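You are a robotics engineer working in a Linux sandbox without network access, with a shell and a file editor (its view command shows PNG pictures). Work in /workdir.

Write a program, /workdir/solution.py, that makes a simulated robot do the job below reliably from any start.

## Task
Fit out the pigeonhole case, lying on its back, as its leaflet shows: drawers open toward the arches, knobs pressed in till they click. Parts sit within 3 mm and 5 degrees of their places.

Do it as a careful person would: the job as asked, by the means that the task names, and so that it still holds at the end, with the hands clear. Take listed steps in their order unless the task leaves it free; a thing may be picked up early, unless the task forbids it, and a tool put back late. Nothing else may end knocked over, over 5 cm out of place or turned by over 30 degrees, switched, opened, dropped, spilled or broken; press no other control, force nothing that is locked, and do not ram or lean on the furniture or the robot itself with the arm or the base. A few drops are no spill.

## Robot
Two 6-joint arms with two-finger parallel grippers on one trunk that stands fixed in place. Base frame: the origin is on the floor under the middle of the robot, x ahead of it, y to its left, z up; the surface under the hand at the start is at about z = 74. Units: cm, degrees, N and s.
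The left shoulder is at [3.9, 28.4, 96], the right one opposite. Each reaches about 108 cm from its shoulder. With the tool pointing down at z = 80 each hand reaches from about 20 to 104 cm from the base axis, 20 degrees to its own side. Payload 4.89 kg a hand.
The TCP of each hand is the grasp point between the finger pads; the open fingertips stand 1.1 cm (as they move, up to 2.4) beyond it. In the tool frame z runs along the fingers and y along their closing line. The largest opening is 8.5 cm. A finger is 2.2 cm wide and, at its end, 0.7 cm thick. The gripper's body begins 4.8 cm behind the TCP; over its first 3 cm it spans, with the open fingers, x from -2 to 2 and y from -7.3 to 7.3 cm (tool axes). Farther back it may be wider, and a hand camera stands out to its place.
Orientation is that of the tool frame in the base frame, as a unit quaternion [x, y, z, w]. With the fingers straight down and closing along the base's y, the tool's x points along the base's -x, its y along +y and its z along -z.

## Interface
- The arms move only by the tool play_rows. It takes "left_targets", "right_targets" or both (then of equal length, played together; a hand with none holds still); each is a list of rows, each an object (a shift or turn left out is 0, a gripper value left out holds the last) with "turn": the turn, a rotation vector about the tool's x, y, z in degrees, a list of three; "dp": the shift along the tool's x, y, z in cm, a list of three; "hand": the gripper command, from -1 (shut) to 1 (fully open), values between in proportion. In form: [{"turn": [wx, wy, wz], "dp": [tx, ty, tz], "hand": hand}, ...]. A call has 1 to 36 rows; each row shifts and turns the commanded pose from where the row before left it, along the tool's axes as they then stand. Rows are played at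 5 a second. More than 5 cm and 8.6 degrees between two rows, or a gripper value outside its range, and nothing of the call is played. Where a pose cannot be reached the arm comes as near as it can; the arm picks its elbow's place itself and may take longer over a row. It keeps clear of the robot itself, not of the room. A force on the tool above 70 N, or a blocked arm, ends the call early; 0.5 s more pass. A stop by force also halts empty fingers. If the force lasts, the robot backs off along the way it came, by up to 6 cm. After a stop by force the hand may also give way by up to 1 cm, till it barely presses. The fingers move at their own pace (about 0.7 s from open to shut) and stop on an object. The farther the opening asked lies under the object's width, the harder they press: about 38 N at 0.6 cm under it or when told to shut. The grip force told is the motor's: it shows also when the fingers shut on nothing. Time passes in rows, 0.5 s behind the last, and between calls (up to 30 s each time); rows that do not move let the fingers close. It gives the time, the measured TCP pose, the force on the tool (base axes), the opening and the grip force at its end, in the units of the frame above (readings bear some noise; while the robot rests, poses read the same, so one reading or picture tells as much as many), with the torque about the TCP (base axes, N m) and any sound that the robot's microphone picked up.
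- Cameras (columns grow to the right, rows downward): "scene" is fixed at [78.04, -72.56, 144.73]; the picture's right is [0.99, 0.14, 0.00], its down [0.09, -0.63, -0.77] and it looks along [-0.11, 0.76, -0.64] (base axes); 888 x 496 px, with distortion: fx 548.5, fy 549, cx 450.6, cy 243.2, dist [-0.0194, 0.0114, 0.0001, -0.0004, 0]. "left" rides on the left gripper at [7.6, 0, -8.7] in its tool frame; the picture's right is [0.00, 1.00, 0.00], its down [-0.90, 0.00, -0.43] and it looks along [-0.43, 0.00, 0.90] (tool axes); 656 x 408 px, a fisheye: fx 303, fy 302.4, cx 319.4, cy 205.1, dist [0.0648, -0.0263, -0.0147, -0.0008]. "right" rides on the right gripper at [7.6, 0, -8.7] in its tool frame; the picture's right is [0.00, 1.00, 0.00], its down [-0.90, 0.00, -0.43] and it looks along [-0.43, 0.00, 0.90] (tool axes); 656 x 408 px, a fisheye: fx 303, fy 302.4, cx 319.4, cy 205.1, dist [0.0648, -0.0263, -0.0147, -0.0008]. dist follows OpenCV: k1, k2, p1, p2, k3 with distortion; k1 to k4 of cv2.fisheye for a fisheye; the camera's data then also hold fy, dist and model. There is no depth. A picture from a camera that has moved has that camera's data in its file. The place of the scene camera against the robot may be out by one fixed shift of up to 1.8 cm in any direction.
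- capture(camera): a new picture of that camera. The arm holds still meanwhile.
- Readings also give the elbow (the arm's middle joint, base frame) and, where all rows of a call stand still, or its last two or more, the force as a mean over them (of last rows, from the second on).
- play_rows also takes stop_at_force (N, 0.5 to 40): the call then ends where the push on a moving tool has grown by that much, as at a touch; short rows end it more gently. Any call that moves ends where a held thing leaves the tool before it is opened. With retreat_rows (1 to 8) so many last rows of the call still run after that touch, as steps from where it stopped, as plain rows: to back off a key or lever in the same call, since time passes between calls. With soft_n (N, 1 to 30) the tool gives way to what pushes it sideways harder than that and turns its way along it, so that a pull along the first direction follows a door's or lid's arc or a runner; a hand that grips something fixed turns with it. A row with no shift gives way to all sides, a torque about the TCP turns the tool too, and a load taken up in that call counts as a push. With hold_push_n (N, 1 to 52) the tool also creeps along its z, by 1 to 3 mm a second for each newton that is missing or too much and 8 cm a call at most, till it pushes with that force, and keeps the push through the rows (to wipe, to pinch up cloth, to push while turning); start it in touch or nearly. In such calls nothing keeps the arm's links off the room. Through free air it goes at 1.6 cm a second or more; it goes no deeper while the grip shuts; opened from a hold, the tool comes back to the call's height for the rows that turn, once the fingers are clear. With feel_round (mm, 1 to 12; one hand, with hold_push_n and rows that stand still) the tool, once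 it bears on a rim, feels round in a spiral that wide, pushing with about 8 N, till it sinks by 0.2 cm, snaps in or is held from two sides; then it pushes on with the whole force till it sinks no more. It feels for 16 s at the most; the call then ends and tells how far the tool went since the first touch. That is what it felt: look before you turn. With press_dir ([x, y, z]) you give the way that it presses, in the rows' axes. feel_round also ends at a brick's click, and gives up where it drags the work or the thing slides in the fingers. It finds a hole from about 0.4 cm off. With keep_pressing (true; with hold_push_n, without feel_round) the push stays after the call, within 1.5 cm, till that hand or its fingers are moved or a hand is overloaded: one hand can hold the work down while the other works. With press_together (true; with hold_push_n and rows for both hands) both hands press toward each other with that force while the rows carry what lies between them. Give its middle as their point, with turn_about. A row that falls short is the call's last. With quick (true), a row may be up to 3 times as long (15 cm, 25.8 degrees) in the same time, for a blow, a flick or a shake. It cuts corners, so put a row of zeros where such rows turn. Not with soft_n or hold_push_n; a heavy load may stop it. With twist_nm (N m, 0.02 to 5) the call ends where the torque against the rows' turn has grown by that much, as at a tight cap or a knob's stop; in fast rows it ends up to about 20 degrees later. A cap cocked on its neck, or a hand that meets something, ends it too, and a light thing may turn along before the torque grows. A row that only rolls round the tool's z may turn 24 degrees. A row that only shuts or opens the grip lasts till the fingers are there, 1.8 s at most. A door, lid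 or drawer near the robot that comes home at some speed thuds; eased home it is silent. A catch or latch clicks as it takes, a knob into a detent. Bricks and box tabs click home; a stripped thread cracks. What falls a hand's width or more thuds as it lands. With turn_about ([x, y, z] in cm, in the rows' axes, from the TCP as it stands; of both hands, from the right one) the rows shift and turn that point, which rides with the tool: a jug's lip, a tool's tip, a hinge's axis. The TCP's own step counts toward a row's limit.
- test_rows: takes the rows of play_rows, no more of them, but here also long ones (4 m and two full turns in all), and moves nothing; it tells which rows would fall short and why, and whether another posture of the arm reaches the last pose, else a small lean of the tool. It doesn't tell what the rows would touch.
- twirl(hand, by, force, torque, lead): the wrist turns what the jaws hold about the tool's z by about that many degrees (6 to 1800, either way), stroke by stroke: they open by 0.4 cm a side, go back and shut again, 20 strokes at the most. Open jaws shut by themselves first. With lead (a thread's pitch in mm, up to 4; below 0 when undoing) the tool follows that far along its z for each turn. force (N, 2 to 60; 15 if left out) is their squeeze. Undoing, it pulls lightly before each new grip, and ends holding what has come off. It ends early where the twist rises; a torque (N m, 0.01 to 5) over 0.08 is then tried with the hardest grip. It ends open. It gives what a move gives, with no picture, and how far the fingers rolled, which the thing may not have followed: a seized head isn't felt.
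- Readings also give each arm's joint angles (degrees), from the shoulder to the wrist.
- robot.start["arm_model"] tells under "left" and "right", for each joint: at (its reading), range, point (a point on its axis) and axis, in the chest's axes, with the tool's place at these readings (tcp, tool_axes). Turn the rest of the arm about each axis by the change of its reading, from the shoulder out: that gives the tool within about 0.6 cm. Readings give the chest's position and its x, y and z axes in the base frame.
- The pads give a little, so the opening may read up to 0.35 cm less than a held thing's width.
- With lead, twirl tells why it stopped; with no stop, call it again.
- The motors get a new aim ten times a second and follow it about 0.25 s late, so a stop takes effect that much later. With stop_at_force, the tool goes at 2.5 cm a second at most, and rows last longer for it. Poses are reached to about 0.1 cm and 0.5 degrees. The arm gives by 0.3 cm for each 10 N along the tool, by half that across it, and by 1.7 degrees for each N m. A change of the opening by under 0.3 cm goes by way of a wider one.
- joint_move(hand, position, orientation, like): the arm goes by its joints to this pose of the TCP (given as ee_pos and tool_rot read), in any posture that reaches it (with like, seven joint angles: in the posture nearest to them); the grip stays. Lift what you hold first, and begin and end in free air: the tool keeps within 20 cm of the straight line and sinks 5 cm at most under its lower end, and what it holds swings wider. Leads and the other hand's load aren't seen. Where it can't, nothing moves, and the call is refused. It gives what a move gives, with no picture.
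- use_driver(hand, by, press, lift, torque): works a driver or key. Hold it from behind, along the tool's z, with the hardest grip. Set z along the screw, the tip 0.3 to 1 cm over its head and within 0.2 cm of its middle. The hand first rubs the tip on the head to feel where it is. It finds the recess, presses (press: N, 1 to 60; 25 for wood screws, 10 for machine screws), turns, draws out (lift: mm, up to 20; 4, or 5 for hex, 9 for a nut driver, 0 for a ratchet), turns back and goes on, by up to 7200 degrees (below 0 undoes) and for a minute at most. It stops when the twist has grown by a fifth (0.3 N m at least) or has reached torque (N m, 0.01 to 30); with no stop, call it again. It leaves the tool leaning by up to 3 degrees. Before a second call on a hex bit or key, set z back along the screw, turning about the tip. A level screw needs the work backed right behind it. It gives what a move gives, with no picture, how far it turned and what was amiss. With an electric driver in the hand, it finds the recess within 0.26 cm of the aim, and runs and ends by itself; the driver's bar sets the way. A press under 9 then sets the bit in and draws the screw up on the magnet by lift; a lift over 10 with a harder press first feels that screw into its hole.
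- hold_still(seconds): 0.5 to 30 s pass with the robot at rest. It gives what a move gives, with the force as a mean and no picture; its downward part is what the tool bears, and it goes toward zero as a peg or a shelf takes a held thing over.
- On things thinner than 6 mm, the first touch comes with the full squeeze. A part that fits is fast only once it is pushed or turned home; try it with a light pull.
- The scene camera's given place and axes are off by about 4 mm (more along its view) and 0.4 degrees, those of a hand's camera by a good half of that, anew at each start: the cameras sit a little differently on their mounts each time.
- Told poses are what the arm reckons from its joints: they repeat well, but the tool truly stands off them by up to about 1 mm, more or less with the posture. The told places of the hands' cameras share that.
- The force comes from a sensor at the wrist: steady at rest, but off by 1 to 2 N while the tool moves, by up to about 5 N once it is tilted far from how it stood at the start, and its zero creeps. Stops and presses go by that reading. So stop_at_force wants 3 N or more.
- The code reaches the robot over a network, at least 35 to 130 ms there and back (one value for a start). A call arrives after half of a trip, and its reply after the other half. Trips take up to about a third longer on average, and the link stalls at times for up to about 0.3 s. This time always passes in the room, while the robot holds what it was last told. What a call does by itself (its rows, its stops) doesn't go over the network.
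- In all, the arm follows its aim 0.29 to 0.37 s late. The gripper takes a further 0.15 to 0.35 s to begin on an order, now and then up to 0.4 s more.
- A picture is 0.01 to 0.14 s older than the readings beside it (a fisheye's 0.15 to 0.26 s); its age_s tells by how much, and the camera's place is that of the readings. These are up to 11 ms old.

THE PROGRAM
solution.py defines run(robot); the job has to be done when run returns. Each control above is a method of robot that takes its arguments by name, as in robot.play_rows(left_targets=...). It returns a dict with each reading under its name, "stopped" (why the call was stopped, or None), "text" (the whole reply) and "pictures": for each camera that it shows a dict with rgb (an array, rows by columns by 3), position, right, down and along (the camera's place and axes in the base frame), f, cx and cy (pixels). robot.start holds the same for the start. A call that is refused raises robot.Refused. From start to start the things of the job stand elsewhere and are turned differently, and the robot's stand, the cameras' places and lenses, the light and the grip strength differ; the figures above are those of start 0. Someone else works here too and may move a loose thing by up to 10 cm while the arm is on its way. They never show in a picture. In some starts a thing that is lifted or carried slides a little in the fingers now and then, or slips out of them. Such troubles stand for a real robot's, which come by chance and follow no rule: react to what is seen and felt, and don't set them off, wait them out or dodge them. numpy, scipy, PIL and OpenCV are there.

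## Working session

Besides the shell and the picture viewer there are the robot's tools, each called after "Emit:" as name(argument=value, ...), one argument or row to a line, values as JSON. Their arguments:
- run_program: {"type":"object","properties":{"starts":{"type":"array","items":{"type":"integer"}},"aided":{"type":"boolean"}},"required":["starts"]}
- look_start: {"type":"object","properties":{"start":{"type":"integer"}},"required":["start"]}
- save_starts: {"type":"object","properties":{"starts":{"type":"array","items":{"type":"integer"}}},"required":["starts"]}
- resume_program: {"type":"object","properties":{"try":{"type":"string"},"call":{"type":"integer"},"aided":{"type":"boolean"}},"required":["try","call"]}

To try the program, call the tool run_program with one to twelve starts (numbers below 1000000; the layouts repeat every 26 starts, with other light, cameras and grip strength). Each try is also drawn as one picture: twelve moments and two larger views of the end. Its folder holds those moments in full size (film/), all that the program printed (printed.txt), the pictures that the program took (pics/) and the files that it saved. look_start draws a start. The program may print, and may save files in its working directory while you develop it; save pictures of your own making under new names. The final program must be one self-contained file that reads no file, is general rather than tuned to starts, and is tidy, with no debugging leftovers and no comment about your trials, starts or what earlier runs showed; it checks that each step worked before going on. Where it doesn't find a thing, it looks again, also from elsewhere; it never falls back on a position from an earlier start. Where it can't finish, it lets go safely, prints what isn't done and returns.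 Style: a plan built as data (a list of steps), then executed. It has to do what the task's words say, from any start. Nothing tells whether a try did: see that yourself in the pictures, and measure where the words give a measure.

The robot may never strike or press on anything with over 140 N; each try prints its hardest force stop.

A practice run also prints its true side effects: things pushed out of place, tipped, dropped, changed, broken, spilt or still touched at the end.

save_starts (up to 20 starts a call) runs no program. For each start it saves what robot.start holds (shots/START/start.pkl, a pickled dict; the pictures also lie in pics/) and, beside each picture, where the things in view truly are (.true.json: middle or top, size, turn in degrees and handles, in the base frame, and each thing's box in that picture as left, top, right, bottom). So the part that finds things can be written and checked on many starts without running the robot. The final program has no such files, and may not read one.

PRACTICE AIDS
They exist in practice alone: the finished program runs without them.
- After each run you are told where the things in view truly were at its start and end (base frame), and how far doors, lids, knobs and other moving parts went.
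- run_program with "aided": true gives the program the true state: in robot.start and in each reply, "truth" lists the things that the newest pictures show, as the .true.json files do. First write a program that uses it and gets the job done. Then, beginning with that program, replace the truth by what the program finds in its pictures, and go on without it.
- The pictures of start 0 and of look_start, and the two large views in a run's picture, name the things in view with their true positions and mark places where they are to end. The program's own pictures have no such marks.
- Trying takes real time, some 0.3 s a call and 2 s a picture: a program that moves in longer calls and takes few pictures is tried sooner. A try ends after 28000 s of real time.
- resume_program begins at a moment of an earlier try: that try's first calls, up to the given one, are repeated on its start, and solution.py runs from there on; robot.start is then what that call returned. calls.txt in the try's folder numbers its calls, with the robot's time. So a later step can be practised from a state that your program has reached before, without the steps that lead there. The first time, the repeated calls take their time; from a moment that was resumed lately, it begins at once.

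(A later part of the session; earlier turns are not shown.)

```bash
cd /workdir; cat src/40_shapes.py src/45_rods.py src/50_parts.py
```

```text
# ------------------------------------------------------------------------------ shapes
# Every thing's frame has its origin in the middle of its top face, with z upward.

UP = np.array([0.0, 0.0, 1.0])


def rectangle(width, depth, x=0.0, y=0.0):
    return np.array([(-1, -1), (1, -1), (1, 1), (-1, 1)]) * (width / 2, depth / 2) + (x, y)


def mirrored(right_half):
    """An outline from its right half, which is listed from front to back."""
    return np.r_[right_half, np.array(right_half)[::-1] * (-1, 1)]


def inset(outline, margin):
    """A counter-clockwise outline, drawn in by a margin all round."""
    after = unit(np.roll(outline, -1, 0) - outline)[:, ::-1] * (-1, 1)
    before = np.roll(after, 1, 0)
    return outline + margin * (before + after) / (1 + np.sum(before * after, 1, keepdims=True))


def walk(outline, spacing, margin=0.0):
    """Points along a counter-clockwise outline, and the outward normal at each."""
    points, normals = [], []
    for a, b in zip(outline, np.roll(outline, -1, 0)):
        length = np.linalg.norm(b - a)
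        count = max(1, round((length - 2 * margin) / spacing), 3 * bool(margin and length > 0.5))
        if length > 2 * margin:
            way = (b - a) / length
            points += [a + way * (margin + (length - 2 * margin) * (k + 0.5) / count)
                       for k in range(count)]
            normals += [(way[1], -way[0])] * count
    return np.array(points), np.array(normals)


def level(xy, z=0.0):
    return np.c_[xy, np.full(len(xy), z)]


class Prism:
    """A flat-topped shape with upright sides.  Light tops also stand out from their sides."""

    def __init__(self, outlines, height, spacing=0.3, light=True, bevel=0.0):
        outlines = [inset(outline, bevel) for outline in outlines]
        self.outlines, self.height, self.light = outlines, height, light
        walks = [walk(outline, spacing, 0.08) for outline in outlines]
        self.points, self.normals = (level(np.concatenate(part)) for part in zip(*walks))
        self.corners = []
        for outline in outlines:
            ways = level(unit(np.roll(outline, -1, 0) - outline))
            for corner, before, after in zip(outline, np.roll(ways, 1, 0), ways):
                if np.cross(before, after)[2] > 0.7 and height:
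                    self.corners += [([*corner, -depth], np.cross(before, UP), np.cross(after, UP))
                                     for depth in np.arange(0.25, height - 0.1, spacing)]

    def pattern(self, margin):
        """Points just inside and just outside the top's edge."""
        return [(self.points + side * margin * self.normals)[:, :2] for side in (-1, 1)]

    def edges(self, eye):
        """The edges that show from the eye: points, directions and which way is out."""
        facing = np.sum(unit(eye - self.points) * self.normals, 1)
        side = facing * self.height / (np.linalg.norm(eye - self.points, axis=1) + self.height)
        above, below = eye[2] > 0, eye[2] < -self.height
        top = ((side >= 0.001) != above) | (self.light & (side > 0.01))
        foot = (side >= 0.001) != below
        along = np.cross(UP, self.normals)
        lower = [(self.points[foot] - self.height * UP, along[foot], self.normals[foot] - UP)]
        if self.corners:
            points, first, second = np.array(self.corners).swapaxes(0, 1)
            rim = np.sum((eye - points) * first, 1) * np.sum((eye - points) * second, 1) < 0
            lower.append((points[rim], 0 * points[rim] + UP, (first + second)[rim]))
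        lower = [np.concatenate(part) for part in zip(*lower)]
        crossings = eye + (lower[0] - eye) * eye[2] / (eye[2] - lower[0][:, 2:])
        free = [not above or cv2.pointPolygonTest(np.float32(self.outlines[0]), (x, y), True) < 0.005
                for x, y, _ in crossings]
        upper = self.points, along, self.normals + UP * (not above)
        return [np.concatenate([high[top], low[free]]) for high, low in zip(upper, lower)]


class Turned:
    """A round shape, given by the radius and the height of its rings from the top down."""

    light = False

    def __init__(self, rings):
        self.radii, self.heights = np.array(rings, float).T
        around = np.concatenate([np.linspace(0, 2 * np.pi, round(60 * radius), False)
                                 for radius in self.radii])
        radii, heights = np.repeat(rings, np.rint(60 * self.radii).astype(int), 0).T
        self.normals = level(np.c_[np.cos(around), np.sin(around)])
        self.points = radii[:, None] * self.normals + heights[:, None] * UP

    def radius(self, heights):
        return np.interp(-heights, -self.heights, self.radii, 0, 0)

    def pattern(self, margin):
        """Points within and just outside its widest ring."""
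        return [self.normals[:, :2] * (self.radii.max() + side * margin) for side in (-1, 1.5)]

    def edges(self, eye):
        """Its outline: where lines of sight graze its rings, or the flanks between them."""
        heights = np.tile(np.arange(-0.05, self.heights[-1] + 0.02, -0.1), 2)
        radii = self.radius(heights)
        slopes = (self.radius(heights + 0.01) - radii) / 0.01
        grazing = (radii + slopes * (eye[2] - heights)) / np.hypot(*eye[:2])
        around = (np.arctan2(eye[1], eye[0])
                  + np.repeat((-1, 1), len(heights) // 2) * np.arccos(grazing.clip(-1, 1)))
        normals = level(np.c_[np.cos(around), np.sin(around)])
        points = np.r_[self.points, radii[:, None] * normals + heights[:, None] * UP]
        along = np.r_[np.cross(UP, self.normals), slopes[:, None] * normals + UP]
        sights = points[:, None] + np.linspace(-3, 3, 120)[:, None] * unit(eye - points)[:, None]
        rim = np.all(np.hypot(sights[..., 0], sights[..., 1]) > self.radius(sights[..., 2]) - 0.003, 1)
        rim[len(self.points):] &= abs(grazing) < 1
        return points[rim], along[rim], np.r_[self.normals, normals][rim]


def find_edges(view, shape, pose, blockers, reach):
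    """Looks across each edge of the shape, `reach` pixels either way, for it in the picture.

    Returns the edge's points, and in the picture: where they are, the way across, and
    the contrast there.
    """
    points, along, out = shape.edges(moved(inverse(pose), view.eye))
    shown = view.shows(moved(pose, points), blockers)
    points, along, out = points[shown], along[shown], out[shown]
    pixels = view.project(moved(pose, points))
    if not len(points):
        return points, pixels, pixels, np.zeros(0)
    tangent = unit(view.project(moved(pose, points + 0.01 * along)) - pixels)
    across = tangent[:, ::-1] * (1, -1)
    outward = view.project(moved(pose, points + 0.01 * out)) - pixels
    across *= np.sign(np.sum(across * outward, 1))[:, None]
    offsets = np.arange(-reach - 1.5, reach + 1.6, 0.5)
    probes = pixels[:, None] + offsets[:, None] * across[:, None]
    profile = sum(sample(view.smooth, probes + k * tangent[:, None]) for k in (-1.2, 0, 1.2)) / 3
    drop, offsets = profile[:, :-4] - profile[:, 4:], offsets[2:-2]
    contrast = np.linalg.norm(drop, axis=2) / np.sqrt(3)
    if shape.light:
        contrast = np.where((points[:, 2:] == 0) & (drop[..., 0] < 0), 0.3, 1) * contrast
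    peak = (contrast[:, 1:-1] >= contrast[:, :-2]) & (contrast[:, 1:-1] > contrast[:, 2:])
    liking = peak * np.sqrt(contrast[:, 1:-1]) * np.exp(-0.5 * (offsets[1:-1] / reach) ** 2)
    rows, best = np.arange(len(points)), liking.argmax(1) + 1
    before, at, after = (contrast[rows, best + k] for k in (-1, 0, 1))
    offset = offsets[best] + 0.25 * ((after - before) / (2 * at - before - after + 1e-6)).clip(-2, 2)
    return points, pixels + offset[:, None] * across, across, at * peak.any(1)


def agreement(view, shape, pose, blockers):
    """The share of a shape's edges that the picture shows, lengthwise and crosswise alike."""
    points, seen, across, contrast = find_edges(view, shape, pose, blockers, 2.5)
    miss = np.sum((view.project(moved(pose, points)) - seen) * across, 1)
    shares = ramp(contrast, 2, 8) / (1 + miss ** 4) @ across ** 2 / (np.sum(across ** 2, 0) + 1)
    return shares.mean()


def fit(views, shape, pose, spread, blockers=stack(), reaches=(5, 3, 2), calibrate=(),
        pivot=np.eye(4)):
    """Fits a shape's pose to the edges in the views.

    `spread` tells how far the pose may be off along and about the axes of `pivot` (0: not
    at all).  The camera mounts of the arms in `calibrate` are fitted along.  Returns the
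    pose and the share of the edges that the pictures bear out.
    """
    spread = np.r_[spread, [0.4, 0.4, 0.4, 0.5, 0.5, 0.5] * len(calibrate)]
    mounts, free = [arm.mount for arm in calibrate], np.flatnonzero(spread)

    def placed(values):
        steps = np.zeros(len(spread))
        steps[free] = values * spread[free]
        for k, arm in enumerate(calibrate):
            arm.mount = mounts[k] @ as_pose(steps[6 * k + 6:6 * k + 12])
        return pose @ pivot @ as_pose(steps[:6]) @ inverse(pivot)

    def misses(values):
        guess = placed(values)
        return np.concatenate([np.sum((view.project(moved(guess, points)) - seen) * across, 1)
                               for view, (points, seen, across, _) in zip(views, edges)])

    values, ones = np.zeros(len(free)), np.eye(len(free))
    for reach in reaches:
        edges = [find_edges(view, shape, placed(values), blockers, reach) for view in views]
        weights = ramp(np.concatenate([[], *[edge[3] for edge in edges]]), 2, 12)
        if weights.sum() < 8:
            return placed(0 * values), 0.0
        miss = misses(values)
        slopes = np.stack([misses(values + 0.01 * one) - miss for one in ones], 1) / 0.01
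        change = 0 * values
        for _ in range(12):
            pull = slopes.T * weights / (1 + ((miss + slopes @ change) / (0.2 * reach)) ** 2)
            change = -np.linalg.solve(pull @ slopes + ones, pull @ miss + values)
        values = values + change
    return placed(values), float(np.mean((abs(misses(values)) < 0.9) & (weights > 0.2)))


# ----------------------------------------------------------- boxes that lie any way round

def find_rods(views, spot, radius, known):
    """Straight edges in space round a spot, by their ends: where strokes of three views meet."""
    found = []
    for view in views:
        rays, rods, numbers = view.strokes[0], [np.zeros((0, 2, 3))], [np.zeros(0, int)]
        for other in [other for other in views if other is not view]:
            depths = other.planes @ (other.eye - view.eye) / (rays @ other.planes.T)
            ends = view.eye + depths.swapaxes(1, 2)[..., None] * rays[:, None]
            middles, lengths = ends.mean(2), np.linalg.norm(ends[:, :, 0] - ends[:, :, 1], axis=2)
            spans = np.sum(other.strokes[0].prod(1), 1)
            overlap = np.einsum("nmi,mei->nme", unit(middles - other.eye), other.strokes[0]).min(2) > spans
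            fair = (overlap & (abs(view.planes @ other.planes.T) < 0.97) & (abs(lengths - 8.5) < 7)
                    & np.all(abs(ends[..., 2] - TABLE - 9) < 9.3, 2)
                    & (np.linalg.norm((middles - spot)[..., :2], axis=2) < radius))
            rods.append(ends[fair])
            numbers.append(np.nonzero(fair)[0])
        rods, numbers = np.concatenate(rods), np.concatenate(numbers)
        spans = rods[:, 1:] - rods[:, :1]
        points = rods[:, :1] + np.linspace(0.1, 0.9, 5)[:, None] * spans
        votes = sum(other.drawn(points, unit(spans))[0].mean(1) for other in views)
        order = np.argsort(-votes)
        best = order[np.unique(numbers[order], return_index=True)[1]]
        best = best[(votes[best] > 2.7) & (within(points[best], known, 0.25).mean(1) < 0.7)]
        found += [((votes[k] - 2) ** 2 * np.linalg.norm(spans[k]), rods[k]) for k in best]
    found.sort(key=lambda entry: -entry[0])
    return np.reshape([rod for _, rod in found[:450]], (-1, 2, 3))


def boxes_on(rods, size):
    """The middles' poses of all boxes of this half size that have two of the rods for edges."""
    middles, spans = rods.mean(1), rods[:, 1] - rods[:, 0]
    ways, halves = unit(spans), np.linalg.norm(spans, axis=1) / 2
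    i, j = np.nonzero((abs(ways @ ways.T) < 0.07) & (halves[:, None] > halves))
    third = unit(np.cross(ways[i], ways[j]))
    axes = np.stack([ways[i], np.cross(third, ways[i]), third], 2)
    x, y, z = np.einsum("nij,ni->jn", axes, middles[j] - middles[i])
    found = []
    for order, side in itertools.product(map(list, itertools.permutations(range(3))), (1, -1)):
        a, b, c = size[order]
        fair = ((abs(abs(x) - a) + halves[i] < a + 0.6) & (abs(abs(y) - b) + halves[j] < b + 0.6)
                & (abs(abs(z - side * c) - c) < 0.25))
        offsets = np.c_[x - np.sign(x) * a, np.sign(y) * b, 0 * z + side * c][fair]
        poses = np.tile(np.eye(4), (len(offsets), 1, 1))
        poses[:, :3, order] = axes[fair]
        poses[:, :3, 3] = middles[i[fair]] + np.einsum("nij,nj->ni", axes[fair], offsets)
        poses[:, :3, 0] *= np.linalg.det(poses)[:, None]
        found.append(poses[poses[:, 2, 3] - abs(poses[:, 2, :3]) @ size > TABLE - 0.4])
    return stack(*found)


def outlined(views, middles, size, known):
    """For each such box, the share of its edges that strokes run along."""
    marks = np.array([np.roll((along, a, b), axis) for axis in range(3)
                      for along in np.linspace(-1, 1, 2 * int(size[axis]) + 3)[1:-1]
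                      for a in (-1, 1) for b in (-1, 1)])
    faces, axes = marks * (abs(marks) == 1), middles[:, :3, :3].swapaxes(1, 2)
    points, ways = marks * size @ axes + middles[:, None, :3, 3], (1 - abs(faces)) @ axes
    own, hits, count = ~within(points, known, 0.15), 0, 30
    for view in views:
        eyes = np.einsum("nij,nj->ni", axes, view.eye - middles[:, :3, 3]) / size
        facing = own & ((eyes[:, None] * faces).max(2) > 1)
        drawn, shown = view.drawn(points, ways)
        hits, count = hits + np.sum(drawn & facing, 1), count + np.sum(shown & facing, 1)
    return hits / count


# --------------------------------------------------------------- the case and its parts
# In the case's frame, y points from the drawers to the arches.

RIM = TABLE + 9.3
TABLE_DEPTH = 70
GROOVES = (-8.2, 0.0, 8.2)
BAYS = (-12.3, -4.1, 4.1, 12.3)


@dataclass(eq=False)
class Kind:
    """A kind of thing: its shape, how it looks on the table and how it may be held."""
    name: str
    shape: object
    boxes: np.ndarray
    top: float = 0.0            # the height of its top where it waits
    colour: object = None
    score: float = 0.0          # the least match that counts as found
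    count: int = 1
    period: int = 180           # turned by this much it is the same again
    rack: tuple = None          # the size of the rack that it waits in
    slots: tuple = ()           # where the rack's slots are
    grips: tuple = ()
    entry: float = 0.0          # how far over its place it first meets the case
    flush: bool = False         # its place has no room for the fingers
    thumb: tuple = (0, 0, 0)    # where it is pushed home
    lying: tuple = None         # the face that is up, and its outline, if it may be found lying

    @property
    def height(self):
        return 2 * self.boxes[:, 2, 2].max()

    @property
    def tall(self):
        return self.height > 8

    @property
    def length(self):
        return 2 * self.boxes[0, :2, :2].max()

    @property
    def size(self):
        """Half the length, depth and height of its first box."""
        return np.diag(self.boxes[0])[:3]

    @property
    def middle(self):
        return shift(*self.boxes[0, :3, 3])

    def flips(self, pose):
        """The four poses in which its box takes up the same room, the most upright first."""
        return sorted([pose @ self.middle @ turn(*half) @ inverse(self.middle)
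                       for half in 180 * np.eye(4, 3)], key=lambda pose: -pose[2, 2])

    def resting(self, face):
        """Its pose on a floor at the origin, with this face up."""
        pose = inverse(as_pose(face))
        return shift(z=-lowest(pose @ self.boxes)) @ pose


@dataclass(eq=False)
class Thing:
    kind: Kind
    pose: np.ndarray
    fitted: bool = False

    @property
    def boxes(self):
        return self.pose @ self.kind.boxes

    @property
    def tilt(self):
        return slope(self.pose[:3, 2])


@dataclass(eq=False)
class Grip:
    """How the fingertips take a part: across `width`, along the part's y turned by `yaw`."""
    width: float
    depth: float
    yaw: float = 0.0
    aside: float = 0.0          # off the part's middle, across the closing line
    along: float = 0.0          # off the part's middle, along the closing line
    cost: float = 0.0
    risk: float = 0.0           # a further cost where the part is to be fitted with this grip
    slew: float = 0.0           # the fingers come askew by this much and turn the part as they shut
    slack: float = 0.35         # how far the shut fingers may be off the width
    face: tuple = (0,) * 6      # what counts as the top, as a step from the part's own

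    @property
    def opening(self):
        return min(WIDE_OPEN, self.width + 1.4 + abs(self.slew) / 15)

    @property
    def pivot(self):
        """The middle of the pads in the part's frame, with y along the closing line."""
        return as_pose(self.face) @ turn(z=self.yaw) @ shift(self.aside, self.along, -self.depth / 2)

    @property
    def swing(self):
        """How the part moves as the fingers shut."""
        return self.pivot @ turn(z=self.slew) @ inverse(self.pivot)

    def hold(self, flip, lean):
        """The tool's pose in the part's frame; leant, the fingertips' corners keep the depth."""
        ahead = 1.1 * np.sin(np.radians(lean))
        return (self.pivot @ turn(z=flip) @ down(ahead, 0, abs(ahead) - self.depth / 2, lean=lean)
                @ shift(z=-fingertip(self.width)))


def block(width, depth, height, x=0.0, y=0.0, top=0.0):
    return box((x - width / 2, x + width / 2), (y - depth / 2, y + depth / 2), (top - height, top))


def plain(name, width, depth, height, light=True, **facts):
    return Kind(name, Prism([rectangle(width, depth)], height, light=light),
                stack(block(width, depth, height)), **facts)


CASE_OPENING = mirrored([
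    (0.55, -7.6), (0.55, -7.2), (7.65, -7.2), (7.65, -7.6), (8.75, -7.6), (8.75, -7.2),
    (15.9, -7.2), (15.9, -3.2), (16.2, -3.2), (16.2, -2.5), (15.9, -2.5), (15.9, 4.15),
    (16.2, 4.15), (16.2, 6.8), (8.75, 6.8), (8.75, 7.2), (7.65, 7.2), (7.65, 6.8),
    (0.55, 6.8), (0.55, 7.2)])
DIVIDER_TOP = mirrored([(0.5, -7.3), (0.5, -3.0), (0.2, -3.0), (0.2, -2.3), (0.5, -2.3),
                        (0.5, 4.3), (0.2, 4.3), (0.2, 7.3)])
ARCH = [(3.1 * np.cos(angle), 1.3 * np.sin(angle) - 1.3) for angle in np.radians(range(84, 0, -13))]
VALANCE_TOP = mirrored([*ARCH, (3.13, -1.3), (3.85, -1.3), (3.85, 1.3)])
KNOB_RINGS = [(0.53, 0), (0.74, -0.25), (0.8, -0.6), (0.77, -1.0), (0.43, -1.42), (0.59, -1.85),
              (0.56, -2.0), (0.27, -2.01), (0.27, -2.6), (0.19, -2.7)]
KNOB_SIDE = (0, -0.785, -0.547, 79, 0, 0)
SLAT_SIDE = (0, -0.3, -1.0, 90, 0, 0)

HOLE = [(0.35 * np.cos(angle), -0.35 * np.sin(angle)) for angle in np.radians(range(0, 360, 36))]
DIVIDER_EDGE = Prism([DIVIDER_TOP], 0, 0.2)
DRAWER_FRONT = Prism([rectangle(7, 3.8), np.array(HOLE)], 0, 0.8)

CASE = Kind("case", Prism([rectangle(34, 16.8), CASE_OPENING[::-1]], 0, 0.4),
            stack(block(34, 1.2, 9, y=-7.8), block(34, 1.6, 9, y=7.6),
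                  block(1.1, 16.8, 9, x=-16.45), block(1.1, 16.8, 9, x=16.45),
                  block(34, 16.8, 0.5, top=-8.5),
                  *[block(0.5, 0.5, 0.8, x, 7.6, 0.8) for x in (-12.3, 12.3)]))
EASEL = shift(z=0.5) @ turn(x=60.3)
LEAFLET = Kind("leaflet", Prism([rectangle(42, 29.7, y=14.85)], 0, 0.8),
               stack(box((-21.3, 21.3), (-0.6, 30.5), (-1, 0.25)),
                     inverse(EASEL) @ box((-21.3, 21.3), (13.5, 23.5), (0, 24))))
HOLDER = plain("knob holder", 7.8, 7.8, 1.4, top=1.4, colour=lit_wood, score=0.33, period=90)
DIVIDER = Kind("divider", Prism([DIVIDER_TOP], 8.5, bevel=0.023), stack(block(1, 14.6, 8.5)),
               top=8.9, colour=lit_wood, score=0.25, count=3, period=360,
               rack=(14.1, 17.6), slots=[(x, 0) for x in (-4.8, 0, 4.8)],
               grips=[Grip(1.0, depth, 90, aside, cost=abs(aside) / 3 + 4 * (depth < 2))
                      for depth in (2.6, 1.1) for aside in (0, -4, 4, -6.3, 6.3)],
               entry=8.5)
SLAT = plain("slat", 7.7, 0.6, 8.5, top=8.9, colour=lit_wood, score=0.3, count=4,
             rack=(10.7, 17.1), slots=[(0, y) for y in (-6.6, -2.2, 2.2, 6.6)], entry=8.5,
             grips=[*[Grip(0.6, depth, 0, aside, cost=abs(aside) + 4 * (depth < 2))
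                      for depth in (2.6, 1.1) for aside in (0, -2.7, 2.7)],
                    Grip(7.7, 0.5, 90, cost=2, face=SLAT_SIDE)])
DRAWER = plain("drawer", 7.0, 3.8, 8.5, top=8.5, colour=lit_wood, score=0.3, count=4, period=360,
               grips=[Grip(7.0, 1.3, 90), Grip(3.8, 1.1, cost=1),
                      *[Grip(7.0, 2.6, 90, y, cost=1, risk=np.inf) for y in (-1, 1)],
                      *[Grip(3.8, 2.0, 0, x, cost=2, risk=np.inf) for x in (-2.6, 2.6)]],
               entry=8.5, flush=True)
KNOB = Kind("knob", Turned(KNOB_RINGS),
            stack(block(1.5, 1.5, 1.2), block(1, 1, 2), block(0.5, 0.5, 2.7)),
            top=2.7, colour=walnut, score=0.95, count=4, period=15, entry=0.7,
            lying=(KNOB_SIDE, Prism([mirrored(KNOB_RINGS[::-1]) + (0, 0.7)], 0)),
            grips=[*[Grip(1.6, 1.5, yaw, aside, cost=3 * abs(aside))
                     for aside in (0, -0.45, 0.45) for yaw in range(0, 180, 15)],
                   *[Grip(1.6, 1.47, 90, aside, cost=abs(aside), face=KNOB_SIDE)
                     for aside in (0.3, 0.7, -0.5)],
                   *[Grip(1.6 + 1.1 * abs(np.cos(yaw)), 1.47, np.degrees(yaw), aside, -0.65 * np.cos(yaw),
                          2 + 3 * abs(aside), np.inf, face=KNOB_SIDE, slack=1.2)
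                     for aside in (0, -0.5, 0.5) for yaw in np.radians(range(0, 180, 15))]])
VALANCE = Kind("valance", Prism([VALANCE_TOP], 0.9, 0.2, light=False, bevel=0.035),
               stack(block(7.7, 1.3, 0.9, y=0.65), *[block(1.5, 2.6, 0.9, x) for x in (-3.1, 3.1)]),
               top=0.9, colour=walnut, score=1.0, count=4, period=360,
               grips=(Grip(7.7, 0.5, 90), Grip(1.3, 0.5, along=0.65, risk=6),
                      *[Grip(2.6, 0.5, aside=x, cost=1.5, risk=np.inf) for x in (-3.3, 3.3)],
                      *[Grip(7.7, 0.5, 90, aside=y, cost=3) for y in (-0.9, 0.9)]),
               entry=0.9, flush=True, thumb=(1.5, 0.55, 0))
CORNICE = plain("cornice", 34.6, 2.15, 1.4, light=False, top=1.4, colour=walnut, score=0.85,
                grips=[Grip(2.15, 1.05, aside=x, cost=abs(x) / 2 + abs(slew) / 6, slew=slew,
                            risk=np.inf if slew else 0)
                       for x in (0, -4, 4, -8, 8, -13, 13) for slew in (0, -20, 20, -35, 35)],
                entry=0.8)

# The leaflet's steps: a kind of part, and where the tops of these parts belong in the case.
PLAN = [(DIVIDER, [shift(x, -0.24) for x in GROOVES]),
        (SLAT, [shift(x, -2.85) for x in BAYS]),
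        (DRAWER, [shift(x, -5.2) for x in BAYS]),
        (KNOB, [shift(x, -5.2, 2.0) for x in BAYS]),
        (VALANCE, [shift(x, 5.45) for x in BAYS]),
        (CORNICE, [shift(0, 7.6, 1.4)])]
```

```bash
cd /workdir; cat src/60_bench.py src/70_finder.py; cat dev/hook.py dev/nt.sh dev/w.sh dev/lib.py
```

```text
# ------------------------------------------------------- the table and what stands on it

class Bench:
    """Knows where things stand, and takes the hands among them."""

    def __init__(self, robot):
        self.arms = [Arm(robot, "left"), Arm(robot, "right")]
        self.views = [View(robot.start["pictures"][arm.name], arm) for arm in self.arms]
        self.room = stack(box((-20, 14), (-55, 55), (0, 95)))
        self.unknown = stack(box((22, 150), (-150, 150), (0, TABLE + 27.5)))
        self.things, self.slots, self.calibrated, self.surveys = [], {}, [], itertools.count()
        self.case = self.table = self.length = self.active = None

    def loose(self, kind):
        return [thing for thing in self.things if thing.kind is kind and not thing.fitted]

    def boxes(self, *without):
        return stack(*[thing.boxes for thing in self.things if thing not in without])

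    # ---- moving

    def clearance(self, arm, poses):
        """The least room that the arm and its load have at these poses."""
        other, = [one for one in self.arms if one is not arm]
        parked = other.rest if self.active else other.pose
        movers = stack(*[arm.boxes(pose, arm.opening) for pose in poses],
                       *[pose @ arm.load.boxes for pose in poses if arm.load])
        return gaps(movers, stack(self.room, self.unknown, self.boxes(),
                                  other.boxes(parked, other.opening))).min()

    def route(self, arm, goal):
        """Poses on a clear way to the goal, no higher than they need be."""
        ways = []
        for height in TABLE + np.array([0, 18, 24, 30, 36, 42]):
            stops = [arm.pose, *[arm.raised(end, height - end[2, 3]) for end in (arm.pose, goal)], goal]
            if any(arm.joints(stop) is None for stop in stops):
                continue
            way = [pose for a, b in zip(stops, stops[1:]) if not np.allclose(a, b)
                   for pose in arm.swept(a, b)] or [goal]
            room = self.clearance(arm, way[1:] or way)
            if room > min(2.5, self.clearance(arm, [goal]) - 0.3):
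                return way
            ways.append((room, way))
        room, way = max(ways, key=lambda entry: entry[0], default=(0, None))
        if room < 0.4:
            raise Trouble(f"no clear way for the {arm.name} hand")
        return way

    def travel(self, arm, goal):
        """Takes one hand to the goal; the other one waits by its shoulder."""
        if self.active not in (None, arm):
            self.travel(self.active, self.active.rest)
        self.active = self.active and arm
        arm.play(self.route(arm, goal))
        if distance(arm.pose, goal) > 1.5:
            raise Trouble(f"the {arm.name} hand did not get where it was sent")

    def nearest(self, point):
        return sorted(self.arms, key=lambda arm: np.hypot(*(point[:2] - arm.base[:2])))

    def look_at(self, arm, point, height, yaws, leans=(0, 15, 30)):
        """Takes a picture of a point from above, if the hand can get there."""
        for lean, yaw in itertools.product(leans, yaws):
            pose = down(0, 0, height, yaw, lean)
            camera = pose @ arm.mount
            sight = camera[:3, :3] @ (0, -0.24, 1)
            spot = camera[:3, 3] + sight * (point[2] - camera[2, 3]) / sight[2]
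            pose = shift(*(point - spot)[:2]) @ pose
            if arm.reaches(pose) and self.clearance(arm, [pose]) > 1.5:
                self.travel(arm, pose)
                self.views.append(arm.look())
                return self.views[-1:]
        return []

    # ---- getting to know the place

    def explore(self):
        for arm in self.arms:
            arm.play(arm.swept(arm.pose, down(*arm.pose[:2, 3] * 0.95, TABLE + 39)))
        for arm in self.arms:
            self.travel(arm, arm.rest)
        self.active = self.arms[0]
        self.find_case()
        self.find_table()
        del self.views[:2]
        self.survey()
        self.find_leaflet()
        for arm in {view.arm: None for view in self.views}:
            self.calibrate(arm)

    def find_case(self):
        grid = Grid(np.eye(4), (20, 105), (-90, 60), 1.0)
        inside = np.mgrid[-16:17, -8:9].reshape(2, -1).T
        around = walk(rectangle(42, 25), 0.5)[0]
        for y in (25, -30, 0, -60, None):
            image = grid.slice(self.views, RIM - 4, orange, 1)
            score, rough = grid.match([(image, inside, 1), (image, around, -0.5)], range(0, 180, 5))[0]
            if score > 0.5 and self.fit_case(shift(z=RIM) @ rough):
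                return
            if y is not None:
                spot = np.array([60, y, TABLE])
                self.look_at(self.nearest(spot)[0], spot, TABLE + 40, (0, 30, -30))
        raise Trouble("the case was not found")

    def fit_case(self, rough):
        """Looks at the case from above and fits its rim; the first time, either way round."""
        centre, first = rough[:3, 3], self.case is None
        arm = self.nearest(centre)[0]
        ahead = np.degrees(np.arctan2(*(centre - arm.base)[1::-1]))
        views = [view for x, yaw in ((-6, -110), (6, -20), (-6, 70), (6, 150)) for view in
                 self.look_at(arm, moved(rough, (x, 0, 0)), TABLE + 31.5, [ahead + yaw])]
        grid = Grid(rough, (-30, 30), (-21, 21), 0.25)
        image = grid.slice(views, RIM, lit_wood)
        inside, outside = CASE.shape.pattern(0.4)
        _, pose = grid.match([(image, inside, 1), (image, outside, -1)], np.arange(-30, 31, 1.5))[0]
        mount, tried = arm.mount, []
        for _ in range(4):
            pose, support = fit(views, CASE.shape, pose @ turn(z=180 * first), (0.5, 0.5, 0, 0, 0, 1),
                                reaches=(9, 6, 4, 3, 2), calibrate=[arm] * first)
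            tried.append((support, pose, arm.mount))
        support, pose, arm.mount = max([*tried, (0.8 if first else 0.5, None, mount)],
                                       key=lambda entry: entry[0])
        if pose is not None:
            self.place_case(pose)
        return pose is not None

    def place_case(self, pose):
        """Notes where the case stands; what is fitted in it goes along."""
        if self.case is None:
            self.case = Thing(CASE, pose, True)
            self.things.append(self.case)
        change = pose @ inverse(self.case.pose)
        for thing in self.things:
            if thing.fitted:
                thing.pose = change @ thing.pose

    def find_table(self):
        """Finds the table's frame: x runs along its front edge, from its left corner."""
        centre = self.case.pose[:3, 3]
        grid = Grid(shift(*centre), (-70, 70), (-70, 70), 1.0)
        blue = grid.slice(self.views, TABLE, table_top, 2).ravel()
        blue, points = np.maximum(blue, 0.3 * blue), grid.points(TABLE).reshape(-1, 3) - centre
        fits = []
        for yaw in np.arange(-170, -10) + round(np.degrees(np.arctan2(centre[1], centre[0]))):
            x, y, _ = moved(turn(z=-yaw), points).T
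            total = np.histogram2d(x, y, 200, [(-100, 100)] * 2, weights=blue)[0].cumsum(0).cumsum(1)
            strips = total[:, TABLE_DEPTH:] - total[:, :-TABLE_DEPTH]
            front = np.argmax((strips[115:].max(0) - strips[:85].min(0))[50:90]) + 50
            left, right = strips[:85, front].argmin(), strips[115:, front].argmax() + 115
            fits.append((strips[right, front] - strips[left, front], yaw, left, right, front))
        _, yaw, left, right, front = max(fits)
        self.table = shift(*centre[:2]) @ turn(z=yaw) @ shift(left - 99, front - 99, TABLE)
        self.length = right - left
        self.room = stack(self.room, self.table @ box((-10, 150), (-10, TABLE_DEPTH), (-9, 0)),
                          self.table @ box((-10, 150), (TABLE_DEPTH - 2, 90), (0, 99)))

    def survey(self):
        """Photographs the table round the case, from other spots each time."""
        turn_no = next(self.surveys)
        middle = moved(inverse(self.table), self.case.pose[:3, 3])[0]
        main = self.nearest(self.case.pose[:3, 3])[0]
        xs = [x for x in middle + np.arange(-45, 55, 18) - 9 * (turn_no % 2)
              if 0 < x < self.length]
        spots = [(x, 9 + 6 * turn_no % 12, 40) for x in xs] + [(x, 35 - 6 * turn_no % 12, -40)
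                                                              for x in xs[::-1]]
        for arm in self.nearest(self.case.pose[:3, 3])[::-1]:
            for k, (x, y, yaw) in enumerate(spots):
                spot = moved(self.table, (x, y, 3))
                near = np.hypot(*(spot - main.base)[:2]) < 80
                if arm is (main if near else self.nearest(spot)[0]):
                    back = heading(self.table) + 90
                    ahead = np.degrees(np.arctan2(*(spot - arm.base)[1::-1]))
                    self.look_at(arm, spot, TABLE + 30.5,
                                 (back + yaw * (-1) ** (k + turn_no), back, ahead))

    def find_leaflet(self):
        grid = Grid(self.table, (-10, self.length), (25, TABLE_DEPTH + 10), 0.6)
        xs, layers = np.linspace(-19.5, 19.5, 27), []
        for height in (0.5, 5, 10, 15):
            image = grid.slice(self.views, TABLE + height, paper, 2)
            y = max(1, height * np.tan(np.radians(30)))
            layers += [(image, np.c_[xs, 0 * xs + y], 1),
                       (image, np.array([(x, y) for x in (-23, -22, 22, 23)]), -0.3)]
        layers.append((layers[0][0], np.c_[xs, 0 * xs - 1], -1))
        score, pose = grid.match(layers, np.arange(-39, 40, 1.5))[0]
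        pose, support = fit(self.views, LEAFLET.shape, pose @ shift(-0.4, 0.6) @ EASEL, (1, 1, 0, 0, 0, 2),
                            self.boxes(), (14, 9, 6, 4, 3, 2), pivot=inverse(EASEL))
        note("leaflet", score, support)
        if score < 1.5:
            raise Trouble("the leaflet was not found")
        self.things.append(Thing(LEAFLET, pose))
        self.unknown = stack(self.table @ box((0, self.length), (0, TABLE_DEPTH), (0, 10.2)))

    def calibrate(self, arm):
        """Finds how the camera sits on the hand, from pictures of the case's rim."""
        if arm in self.calibrated:
            return
        ahead = np.degrees(np.arctan2(*(self.case.pose[:3, 3] - arm.base)[1::-1]))
        views = []
        for x, height, yaw, lean in ((-9, 18, -125, 0), (9, 18, -60, 0), (0, 27, -15, 12),
                                     (-9, 17, 20, 12), (9, 24, 70, 0), (0, 18, 130, 0)):
            views += self.look_at(arm, moved(self.case.pose, (x, 0, 0)), TABLE + height,
                                  ahead + yaw * np.array([1, 0.7, 0.4, 0]), (lean, lean + 15))
        pose, support = fit(views, CASE.shape, self.case.pose, (0.5, 0.5, 0, 0, 0, 1),
                            reaches=(9, 6, 4, 3, 2), calibrate=[arm])
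        if support < 0.6:
            raise Trouble(f"the {arm.name} camera could not be calibrated")
        self.place_case(pose)
        self.calibrated.append(arm)


# ------------------------------------------------------------------- finding the parts

class Finder:
    """Finds the loose parts on the bench, and finds them again when they have moved."""

    def __init__(self, bench):
        self.bench = bench

    def missing(self, *kinds):
        return [kind for kind in kinds
                if sum(thing.kind is kind for thing in self.bench.things) < kind.count]

    def take_stock(self, *kinds):
        """Surveys the table afresh while parts of these kinds are unaccounted for."""
        bench = self.bench
        for again in (False, True, True, True):
            if again and self.missing(*kinds):
                bench.views = []
                bench.survey()
            for kind in self.missing(*kinds):
                grid = Grid(bench.table, (-4, bench.length), (-4, TABLE_DEPTH), 0.2)
                if not kind.rack:
                    self.search(kind, bench.views, grid)
                elif kind not in bench.slots:
                    self.find_rack(kind, bench.views, grid)
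                    continue
                if kind.tall and self.missing(kind):
                    self.rummage(kind, bench.views[:], bench.case.pose[:3, 3], 60)

    def seek(self, kind, spot):
        """Looks for a part round the spot where it was last, then all over the table."""
        bench = self.bench
        bench.views = []
        looks = [(yaw, 28, (0, 15, 30)) for yaw in (30, 150, 90, -90)]
        if kind.tall:
            looks += [(yaw, 19, (20, 5)) for yaw in (-150, -30, 30, 90, 150)]
        for yaw, height, leans in looks:
            yaw += heading(bench.table)
            for arm in bench.nearest(spot):
                if arm in bench.calibrated and bench.look_at(
                        arm, spot + moved(turn(z=yaw), (-3, 0, 0)), TABLE + height,
                        yaw + np.array([0, 30, -30, 60, -60]), leans):
                    break
        if kind.tall:
            near = [part for part in bench.loose(kind) if np.hypot(*(part.pose[:3, 3] - spot)[:2]) < 18]
            self.rummage(kind, bench.views[:], spot, 25, near)
        else:
            self.search(kind, bench.views, Grid(shift(*spot[:2], TABLE), (-35, 35), (-35, 35), 0.2))
        self.take_stock(kind)

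    def rummage(self, kind, views, spot, radius, near=()):
        """Finds a tall part however it has come to lie, and anew those `near` that it may have hit."""
        bench, size, foot = self.bench, kind.size, shift(z=-kind.height)
        bench.things = [thing for thing in bench.things if thing not in near]
        stayed = stack(*[part.pose @ foot @ turn(*lean * (size == size[:2].max())) @ inverse(foot)
                         @ kind.middle for part in near for lean in range(-8, 9)])
        middles = stack(stayed, boxes_on(find_rods(views, spot, radius, bench.boxes()), size))
        while self.missing(kind):
            known, tried = bench.boxes(), []
            solid = stack(*[thing.boxes for thing in bench.things if thing.kind.shape])
            trust = 0.2 * (np.arange(len(middles)) < len(stayed))
            for k in np.argsort(-outlined(views, middles, size, known) - trust):
                pose = middles[k] @ inverse(kind.middle)
                if len(tried) < 10 and gaps(pose @ kind.boxes, solid).min() > -0.3 and all(
                        distance(middles[k], other @ kind.middle) > 0.4 for _, other in tried):
                    pose, support = self.either_way(views, kind, kind.flips(pose)[0], known)
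                    lines = outlined(views, stack(pose @ kind.middle), size, known)[0]
                    tried.append((support + lines + trust[k], pose))
            score, pose = max(tried, key=lambda entry: entry[0], default=(0, None))
            note("rummage", np.sort([entry[0] for entry in tried])[::-1][:3], pose is not None and (pose[:3, 3], slope(pose[:3, 2])))
            if score < 0.9:
                return
            bench.things.append(Thing(kind, pose))
            if kind is DRAWER:
                self.front(bench.things[-1], views)

    def search(self, kind, views, grid):
        """Adds to the bench's things those of this kind that the views show."""
        bench, others, found = self.bench, self.bench.boxes(), []
        looks = [(shift(z=kind.top), kind.top - 0.6 * (kind is KNOB), kind.shape, kind.period)]
        if kind.lying:
            looks.append((kind.resting(kind.lying[0]), 0.7, kind.lying[1], 360))
        for rest, height, outline, period in looks:
            image = grid.slice(views, TABLE + height, kind.colour, 4, others)
            inside, outside = outline.pattern(0.25)
            yaws = np.arange(0, period, 50 / (5 + abs(inside).max() * 1.5))
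            for score, pose in grid.match([(image, inside, 1), (image, outside, -1)], yaws, 1.4):
                if score >= kind.score and gaps(pose @ rest @ kind.boxes, others).min() > -0.4:
                    pose, support = self.either_way(self.best_views(views, pose @ rest, others),
                                                    kind, pose @ rest, others)
                    found.append((score / kind.score + support, support, pose))
                    note("cand", kind.name, height, score, support, pose[:3, 3])
        for _, support, pose in sorted(found, key=lambda entry: -entry[0]):
            if (support > 0.38 and self.missing(kind)
                    and gaps(pose @ kind.boxes, bench.boxes()).min() > -0.4):
                bench.things.append(Thing(kind, pose))
                if kind is DRAWER:
                    self.face(bench.things[-1], views)

    def find_rack(self, kind, views, grid):
        """Finds a rack by the whole row of parts that waits in it."""
        bench, others = self.bench, self.bench.boxes()
        inside, outside = Prism([rectangle(*2 * kind.size[:2], *slot) for slot in kind.slots], 0).pattern(0.25)
        image = grid.slice(views, TABLE + kind.top, kind.colour, 4, others)
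        for score, pose in grid.match([(image, inside, 1), (image, outside, -1)], range(0, 180, 2))[:3]:
            rack = Thing(Kind("rack", None, stack(block(*kind.rack, 1.9))), pose @ shift(z=1.9))
            slots = [pose @ shift(*slot, kind.top) for slot in kind.slots]
            row = [self.either_way(self.best_views(views, slot, others), kind, slot, stack(
                others, rack.boxes, *[other @ kind.boxes for other in slots if other is not slot]))
                for slot in slots]
            note("rack", kind.name, score, np.array([support for _, support in row]), pose[:3, 3])
            if score > kind.score and min(support for _, support in row) > 0.45:
                bench.slots[kind] = [pose for pose, _ in row]
                bench.things += [rack, *[Thing(kind, pose) for pose, _ in row]]
                return

    def either_way(self, views, kind, pose, blockers):
        """Measures a part; one with two unlike ends is tried both ways round."""
        middle = shift(*(pose @ kind.middle)[:3, 3])
        poses = [pose, middle @ turn(z=180) @ inverse(middle) @ pose if kind.lying else pose @ turn(z=180)]
        return max([self.measure(views, kind, pose, blockers, 4)
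                    for pose in poses[:1 + (kind in (DIVIDER, VALANCE, KNOB))]], key=lambda entry: entry[1])

    @staticmethod
    def measure(views, kind, pose, blockers, reach):
        """Fits a part's pose; it stands, and on the table, unless the pictures plainly say not."""
        reaches, middle = (reach, 4, 3, 2), inverse(pose) @ shift(*(pose @ kind.middle)[:3, 3])
        free, best = fit(views, kind.shape, pose, (0.3, 0.3, 0.1, 1, 1, 4), blockers, reaches, pivot=middle)
        if slope(pose[:3, 2]) > 2.5:
            return free, best
        spread = np.array([0.3, 0.3, 0.1, 0, 0, 3 * (kind is not KNOB)])
        pose, support = fit(views, kind.shape, shift(*pose[:3, 3]) @ turn(z=heading(pose)), spread,
                            blockers, reaches)
        above = pose[2, 3] - TABLE - kind.top
        if above < (0.6 if kind.rack else 0.18):
            pose, support = fit(views, kind.shape, shift(z=-above) @ pose, spread * (1, 1, 0, 0, 0, 1),
                                blockers, (3, 2))
        return (free, best) if best > support + 0.12 and slope(free[:3, 2]) > 2.5 else (pose, support)

    @staticmethod
    def best_views(views, pose, blockers):
        point = pose[:3, 3]
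        seeing = [view for view in views if view.shows(point[None], blockers)[0]]
        return sorted(seeing, key=lambda view: np.sum((view.eye - point) ** 2)
                      / (view.eye - point)[2])[:5]

    def front(self, drawer, views):
        """Turns a drawer's frame so that z points out of its front, which is the warmer wood."""
        band = level(walk(rectangle(7.1, 3.9), 0.4, 0.3)[0], -0.5)

        def warmth(pose):
            points = moved(pose, np.r_[band, band * (0.6, 0.6, -0.1)])
            return np.median(np.concatenate([[0], *[
                sample(view.tones, view.project(points)[None])[0, view.shows(points, self.bench.boxes()), 0]
                for view in views]]))

        drawer.pose = max(DRAWER.flips(drawer.pose), key=warmth)
        if drawer.tilt < 30:
            self.face(drawer, views)

    def face(self, drawer, views):
        """Turns a drawer's frame so that y points out of its open side.

        Into the open side the light falls from above, so it is darkest under the front.
        """
        bench, vote = self.bench, 0.0
        across, depths = np.mgrid[-2.7:2.7:7j, 1.3:7.9:12j].reshape(2, -1)
        for yaw in (None, -90, 90, -60, 120, -120, 60):
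            if yaw is not None:
                way = drawer.pose @ turn(z=yaw)
                views = bench.look_at(bench.nearest(way[:3, 3])[0], moved(way, (-8, 0, -4)),
                                      TABLE + 18, [heading(way)], (0, 15))
            for view, side in itertools.product(views, (1, -1)):
                points = moved(drawer.pose, np.c_[across, 0 * across + 1.9 * side, -depths])
                facing = side * unit(view.eye - points.mean(0)) @ drawer.pose[:3, 1]
                shown = view.shows(points, bench.boxes(drawer))
                if facing > 0.28 and shown.mean() > 0.6:
                    light = sample(view.tones, view.project(points)[None])[0, shown, 2]
                    vote += side * facing * (np.polyfit(depths[shown], light, 1)[0] - 0.015)
            if abs(vote) > 0.04:
                break
        drawer.pose = drawer.pose @ turn(z=180 * (vote < 0))



# ---- dev hook
import pickle as _pickle, time as _time, traceback as _tb, sys as _sys, re as _re
np.set_printoptions(precision=2,suppress=True,linewidth=200)
_LIMIT=4500;_LOG=[];_S={'n':0,'t':0,'bench':None,'states':[]}
def _fmt(a):
    if isinstance(a,(float,np.floating)): return f'{a:.2f}'
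    if isinstance(a,tuple): return ' '.join(map(_fmt,a))
    if isinstance(a,np.ndarray): return '['+' '.join(f'{x:.2f}' for x in a.ravel())+']'
    if isinstance(a,Grip): return f'G({a.width:.1f},{a.depth},{a.yaw:.0f},{a.aside},{a.slew})'
    return str(a)
_NF=open('notes.txt','w')
def note(*a): print(f"{_S['t']:.0f}s c{_S['n']} v{len(_LOG)-1}",_fmt(a),flush=True,file=_NF)
def _state(b):
    return dict(things=[(t.kind.name,t.pose.copy(),t.fitted,t.kind.boxes if t.kind.name=='rack' else None) for t in b.things],mounts={a.name:a.mount for a in b.arms},table=b.table,length=b.length,
        room=b.room,unknown=b.unknown,active=b.active and b.active.name,calibrated=[a.name for a in b.calibrated],call=_S['n'],view=len(_LOG))
_vi=View.__init__
def _init(self,picture,arm):
    _vi(self,picture,arm)
    f=_sys._getframe(1);names=[]
    while f and len(names)<5: names.append(f.f_code.co_name);f=f.f_back
    b=_S['bench']
    _LOG.append(dict(tag='/'.join(names[1:4]),arm=arm.name,hand=arm.pose,opening=arm.opening,mount=arm.mount,time=arm.reply['time'],rgb=cv2.imencode('.png',self.rgb)[1],
        load=arm.load and (arm.load.kind.name,arm.load.pose.copy()),state=b and _state(b),truth=_S.get('truth')))
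    self.no=len(_LOG)-1
View.__init__=_init
_bi=Bench.__init__
def _binit(self,robot): _bi(self,robot);_S['bench']=self
Bench.__init__=_binit
class _Robot:
    def __init__(s,r): s.r=r;s.start=r.start;s.Refused=r.Refused
    def __getattr__(s,name):
        def call(**k):
            if _S['t']>_LIMIT: raise RuntimeError('dev time limit')
            out=getattr(s.r,name)(**k);_S['n']+=1;_S['t']=out.get('time',_S['t'])
            if name=='capture': _S['truth']=out.get('truth')
            extra=[l for l in out['text'].split('\n') if l.strip() and not _re.match(r'(time|left_|right_|chest|picture)',l.strip())]
            extra=[l.replace("the force on the tool changed by as much as was asked; the commanded pose now lies on the row's line, as far along as the tool got","F") for l in extra if 'joints allow' not in l]
            if name!='capture' and (extra or out.get('stopped')): note('  >',name,[x for x in k if 'targets' not in x],' | '.join(extra)[:330])
            return out
        return call
_run=run
def run(robot):
    try: _run(_Robot(robot))
    except Exception as e: note('EXC',_tb.format_exc()[-900:]);print('EXC',repr(e))
    note('END')
    _pickle.dump(dict(log=_LOG,end=_state(_S['bench'])),open('log.pkl','wb'))
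# usage: nt.sh run [grep args]
f=/workdir/runs/$1/notes.txt; shift
sed -e 's/-0\.00/0/g' -e 's/0\.00/0/g' -e 's/\([ [-]\)0\./\1./g' -e 's/  */ /g' $f | grep "${@:-.}" | cut -d' ' -f3- | cut -c1-190
# usage: w.sh run from to [grep -v pattern]
awk -v a=$2 -v b=$3 '{v=substr($3,2)+0; if(v>=a&&v<=b)print}' /workdir/runs/$1/notes.txt | sed -e 's/-0\.00/0/g' -e 's/0\.00/0/g' -e 's/\([ [-]\)0\./\1./g' -e 's/  */ /g' | grep -v -E "${4:-feel|divider \.|case |stop_at_force}" | cut -c1-170
"""dev: load the src files into one namespace"""
import glob,pickle,sys,os,time
import numpy as np
np.set_printoptions(precision=2,suppress=True,linewidth=170)
for _f in sorted(glob.glob('/workdir/src/*.py')):
    exec(compile(open(_f).read(),_f,'exec'))
class FakeRobot:
    def __init__(s,start): s.start=start
def load(f): return pickle.load(open(f,'rb'))
def start_of(n): return load(f'/workdir/shots/{n}/start.pkl')
import json
def truth(n):
    out={}
    for c in('scene','left','right'):
        for t in json.load(open(f'/workdir/shots/{n%26}/pics/000_{c}.true.json'))['things']: out[(t['name'],tuple(t['centre']))]=t
    return list(out.values())
_PIC=start_of(0)['pictures']['left']
def views_of(log,arms=None):
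    if arms is None:
        r=FakeRobot(start_of(0));arms={k:Arm(r,k) for k in('left','right')}
        for d in log: arms[d['arm']].mount=d['mount'].copy()
    V=[]
    for d in log:
        a=arms[d['arm']];a.pose=d['hand'];a.opening=d['opening']
        v=View(dict(_PIC,rgb=cv2.imdecode(d['rgb'],1)),a);v.tag=d['tag'];V.append(v)
    return V,arms
def show(ims,cols=2,s=1.0,out='/workdir/pics/a.png',names=None):
    o=[]
    for k,i in enumerate(ims):
        if i.dtype!=np.uint8: i=np.uint8(np.clip(i,0,1)*255)
        i=np.dstack([i]*3) if i.ndim==2 else i[...,::-1]
        i=np.ascontiguousarray(cv2.resize(i,None,fx=s,fy=s,interpolation=cv2.INTER_CUBIC if s>1 else cv2.INTER_AREA))
        cv2.putText(i,str(names[k] if names else k),(4,14),0,.5,(0,255,255));o.append(i)
    H=max(i.shape[0] for i in o);W=max(i.shape[1] for i in o)
    o=[cv2.copyMakeBorder(i,0,H-i.shape[0]+2,0,W-i.shape[1]+2,0) for i in o]
    while len(o)%cols: o.append(o[0]*0)
    cv2.imwrite(out,np.vstack([np.hstack(o[k:k+cols]) for k in range(0,len(o),cols)]))
def mosaic(V,g,z):
    num=0;den=1e-9
    for v in V:
        P=g.points(z);uv=v.project(P);w=sample(v.usable,uv)*(unit(v.eye-P)[...,2])**24
        num=num+w[...,None]*sample(v.rgb,uv);den=den+w[...,None]
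    return np.uint8(num/den)
def survey_of(n):
    f=sorted(glob.glob(f'/workdir/runs/*_start{n}/survey.pkl'))[-1];return load(f)
def bench_of(n):
    D=survey_of(n);V,arms=views_of(D['log'])
    for k,a in arms.items(): a.mount=D['mounts'][k]
    b=Bench(FakeRobot(start_of(n)));b.arms=[arms['left'],arms['right']];b.views=V
    b.table=D['table'];b.length=D['length']
    b.things=[Thing({"case":CASE,"leaflet":LEAFLET}[k],p,k=="case") for k,p in D['things']];b.case=b.things[0]
    b.room=stack(b.room,b.table@box((-10,150),(-10,TABLE_DEPTH),(-9,0)),b.table@box((-10,150),(TABLE_DEPTH-2,90),(0,99)))
    return b
def crop(v,p,r=50,s=3):
    u=v.project(np.array(p,float));M=np.array([[s,0,s*(r-u[0])],[0,s,s*(r-u[1])]])
    return cv2.warpAffine(v.rgb,M,(2*r*s,2*r*s),flags=cv2.INTER_CUBIC)
def tpose(t): return shift(*t['centre'][:2],t['foot_top_z'][1])@turn(z=t['yaw'])
KN={k.name:k for k in(CASE,LEAFLET,HOLDER,DIVIDER,SLAT,DRAWER,KNOB,VALANCE,CORNICE)}
def run_of(name):
    D=load(glob.glob(f'/workdir/runs/{name}/log.pkl')[0]);V,arms=views_of(D['log'])
    for k,a in arms.items(): a.mount=D['end']['mounts'][k]
    for v,d in zip(V,D['log']):
        v.load=d['load'] and Thing(KN[d['load'][0]],d['load'][1])
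        v.things=[Thing(KN.get(n) or Kind(n,None,bx),p,f) for n,p,f,bx in d['state']['things']] if d['state'] else []
    return V,arms,D
def zoom(v,p,w=110,h=80,s=4,over=()):
    u=v.project(np.array(p,float)) if len(p)==3 else np.array(p,float);M=np.array([[s,0,s*(w-u[0])],[0,s,s*(h-u[1])]])
    im=cv2.warpAffine(v.rgb,M,(int(2*w*s),int(2*h*s)),flags=cv2.INTER_CUBIC)
    for shape,pose in over:
        for q in v.project(moved(pose,shape.edges(moved(inverse(pose),v.eye))[0])):
            cv2.circle(im,tuple(np.int32(np.rint(M@[*q,1]))),1,(255,0,0),-1)
    return im
```

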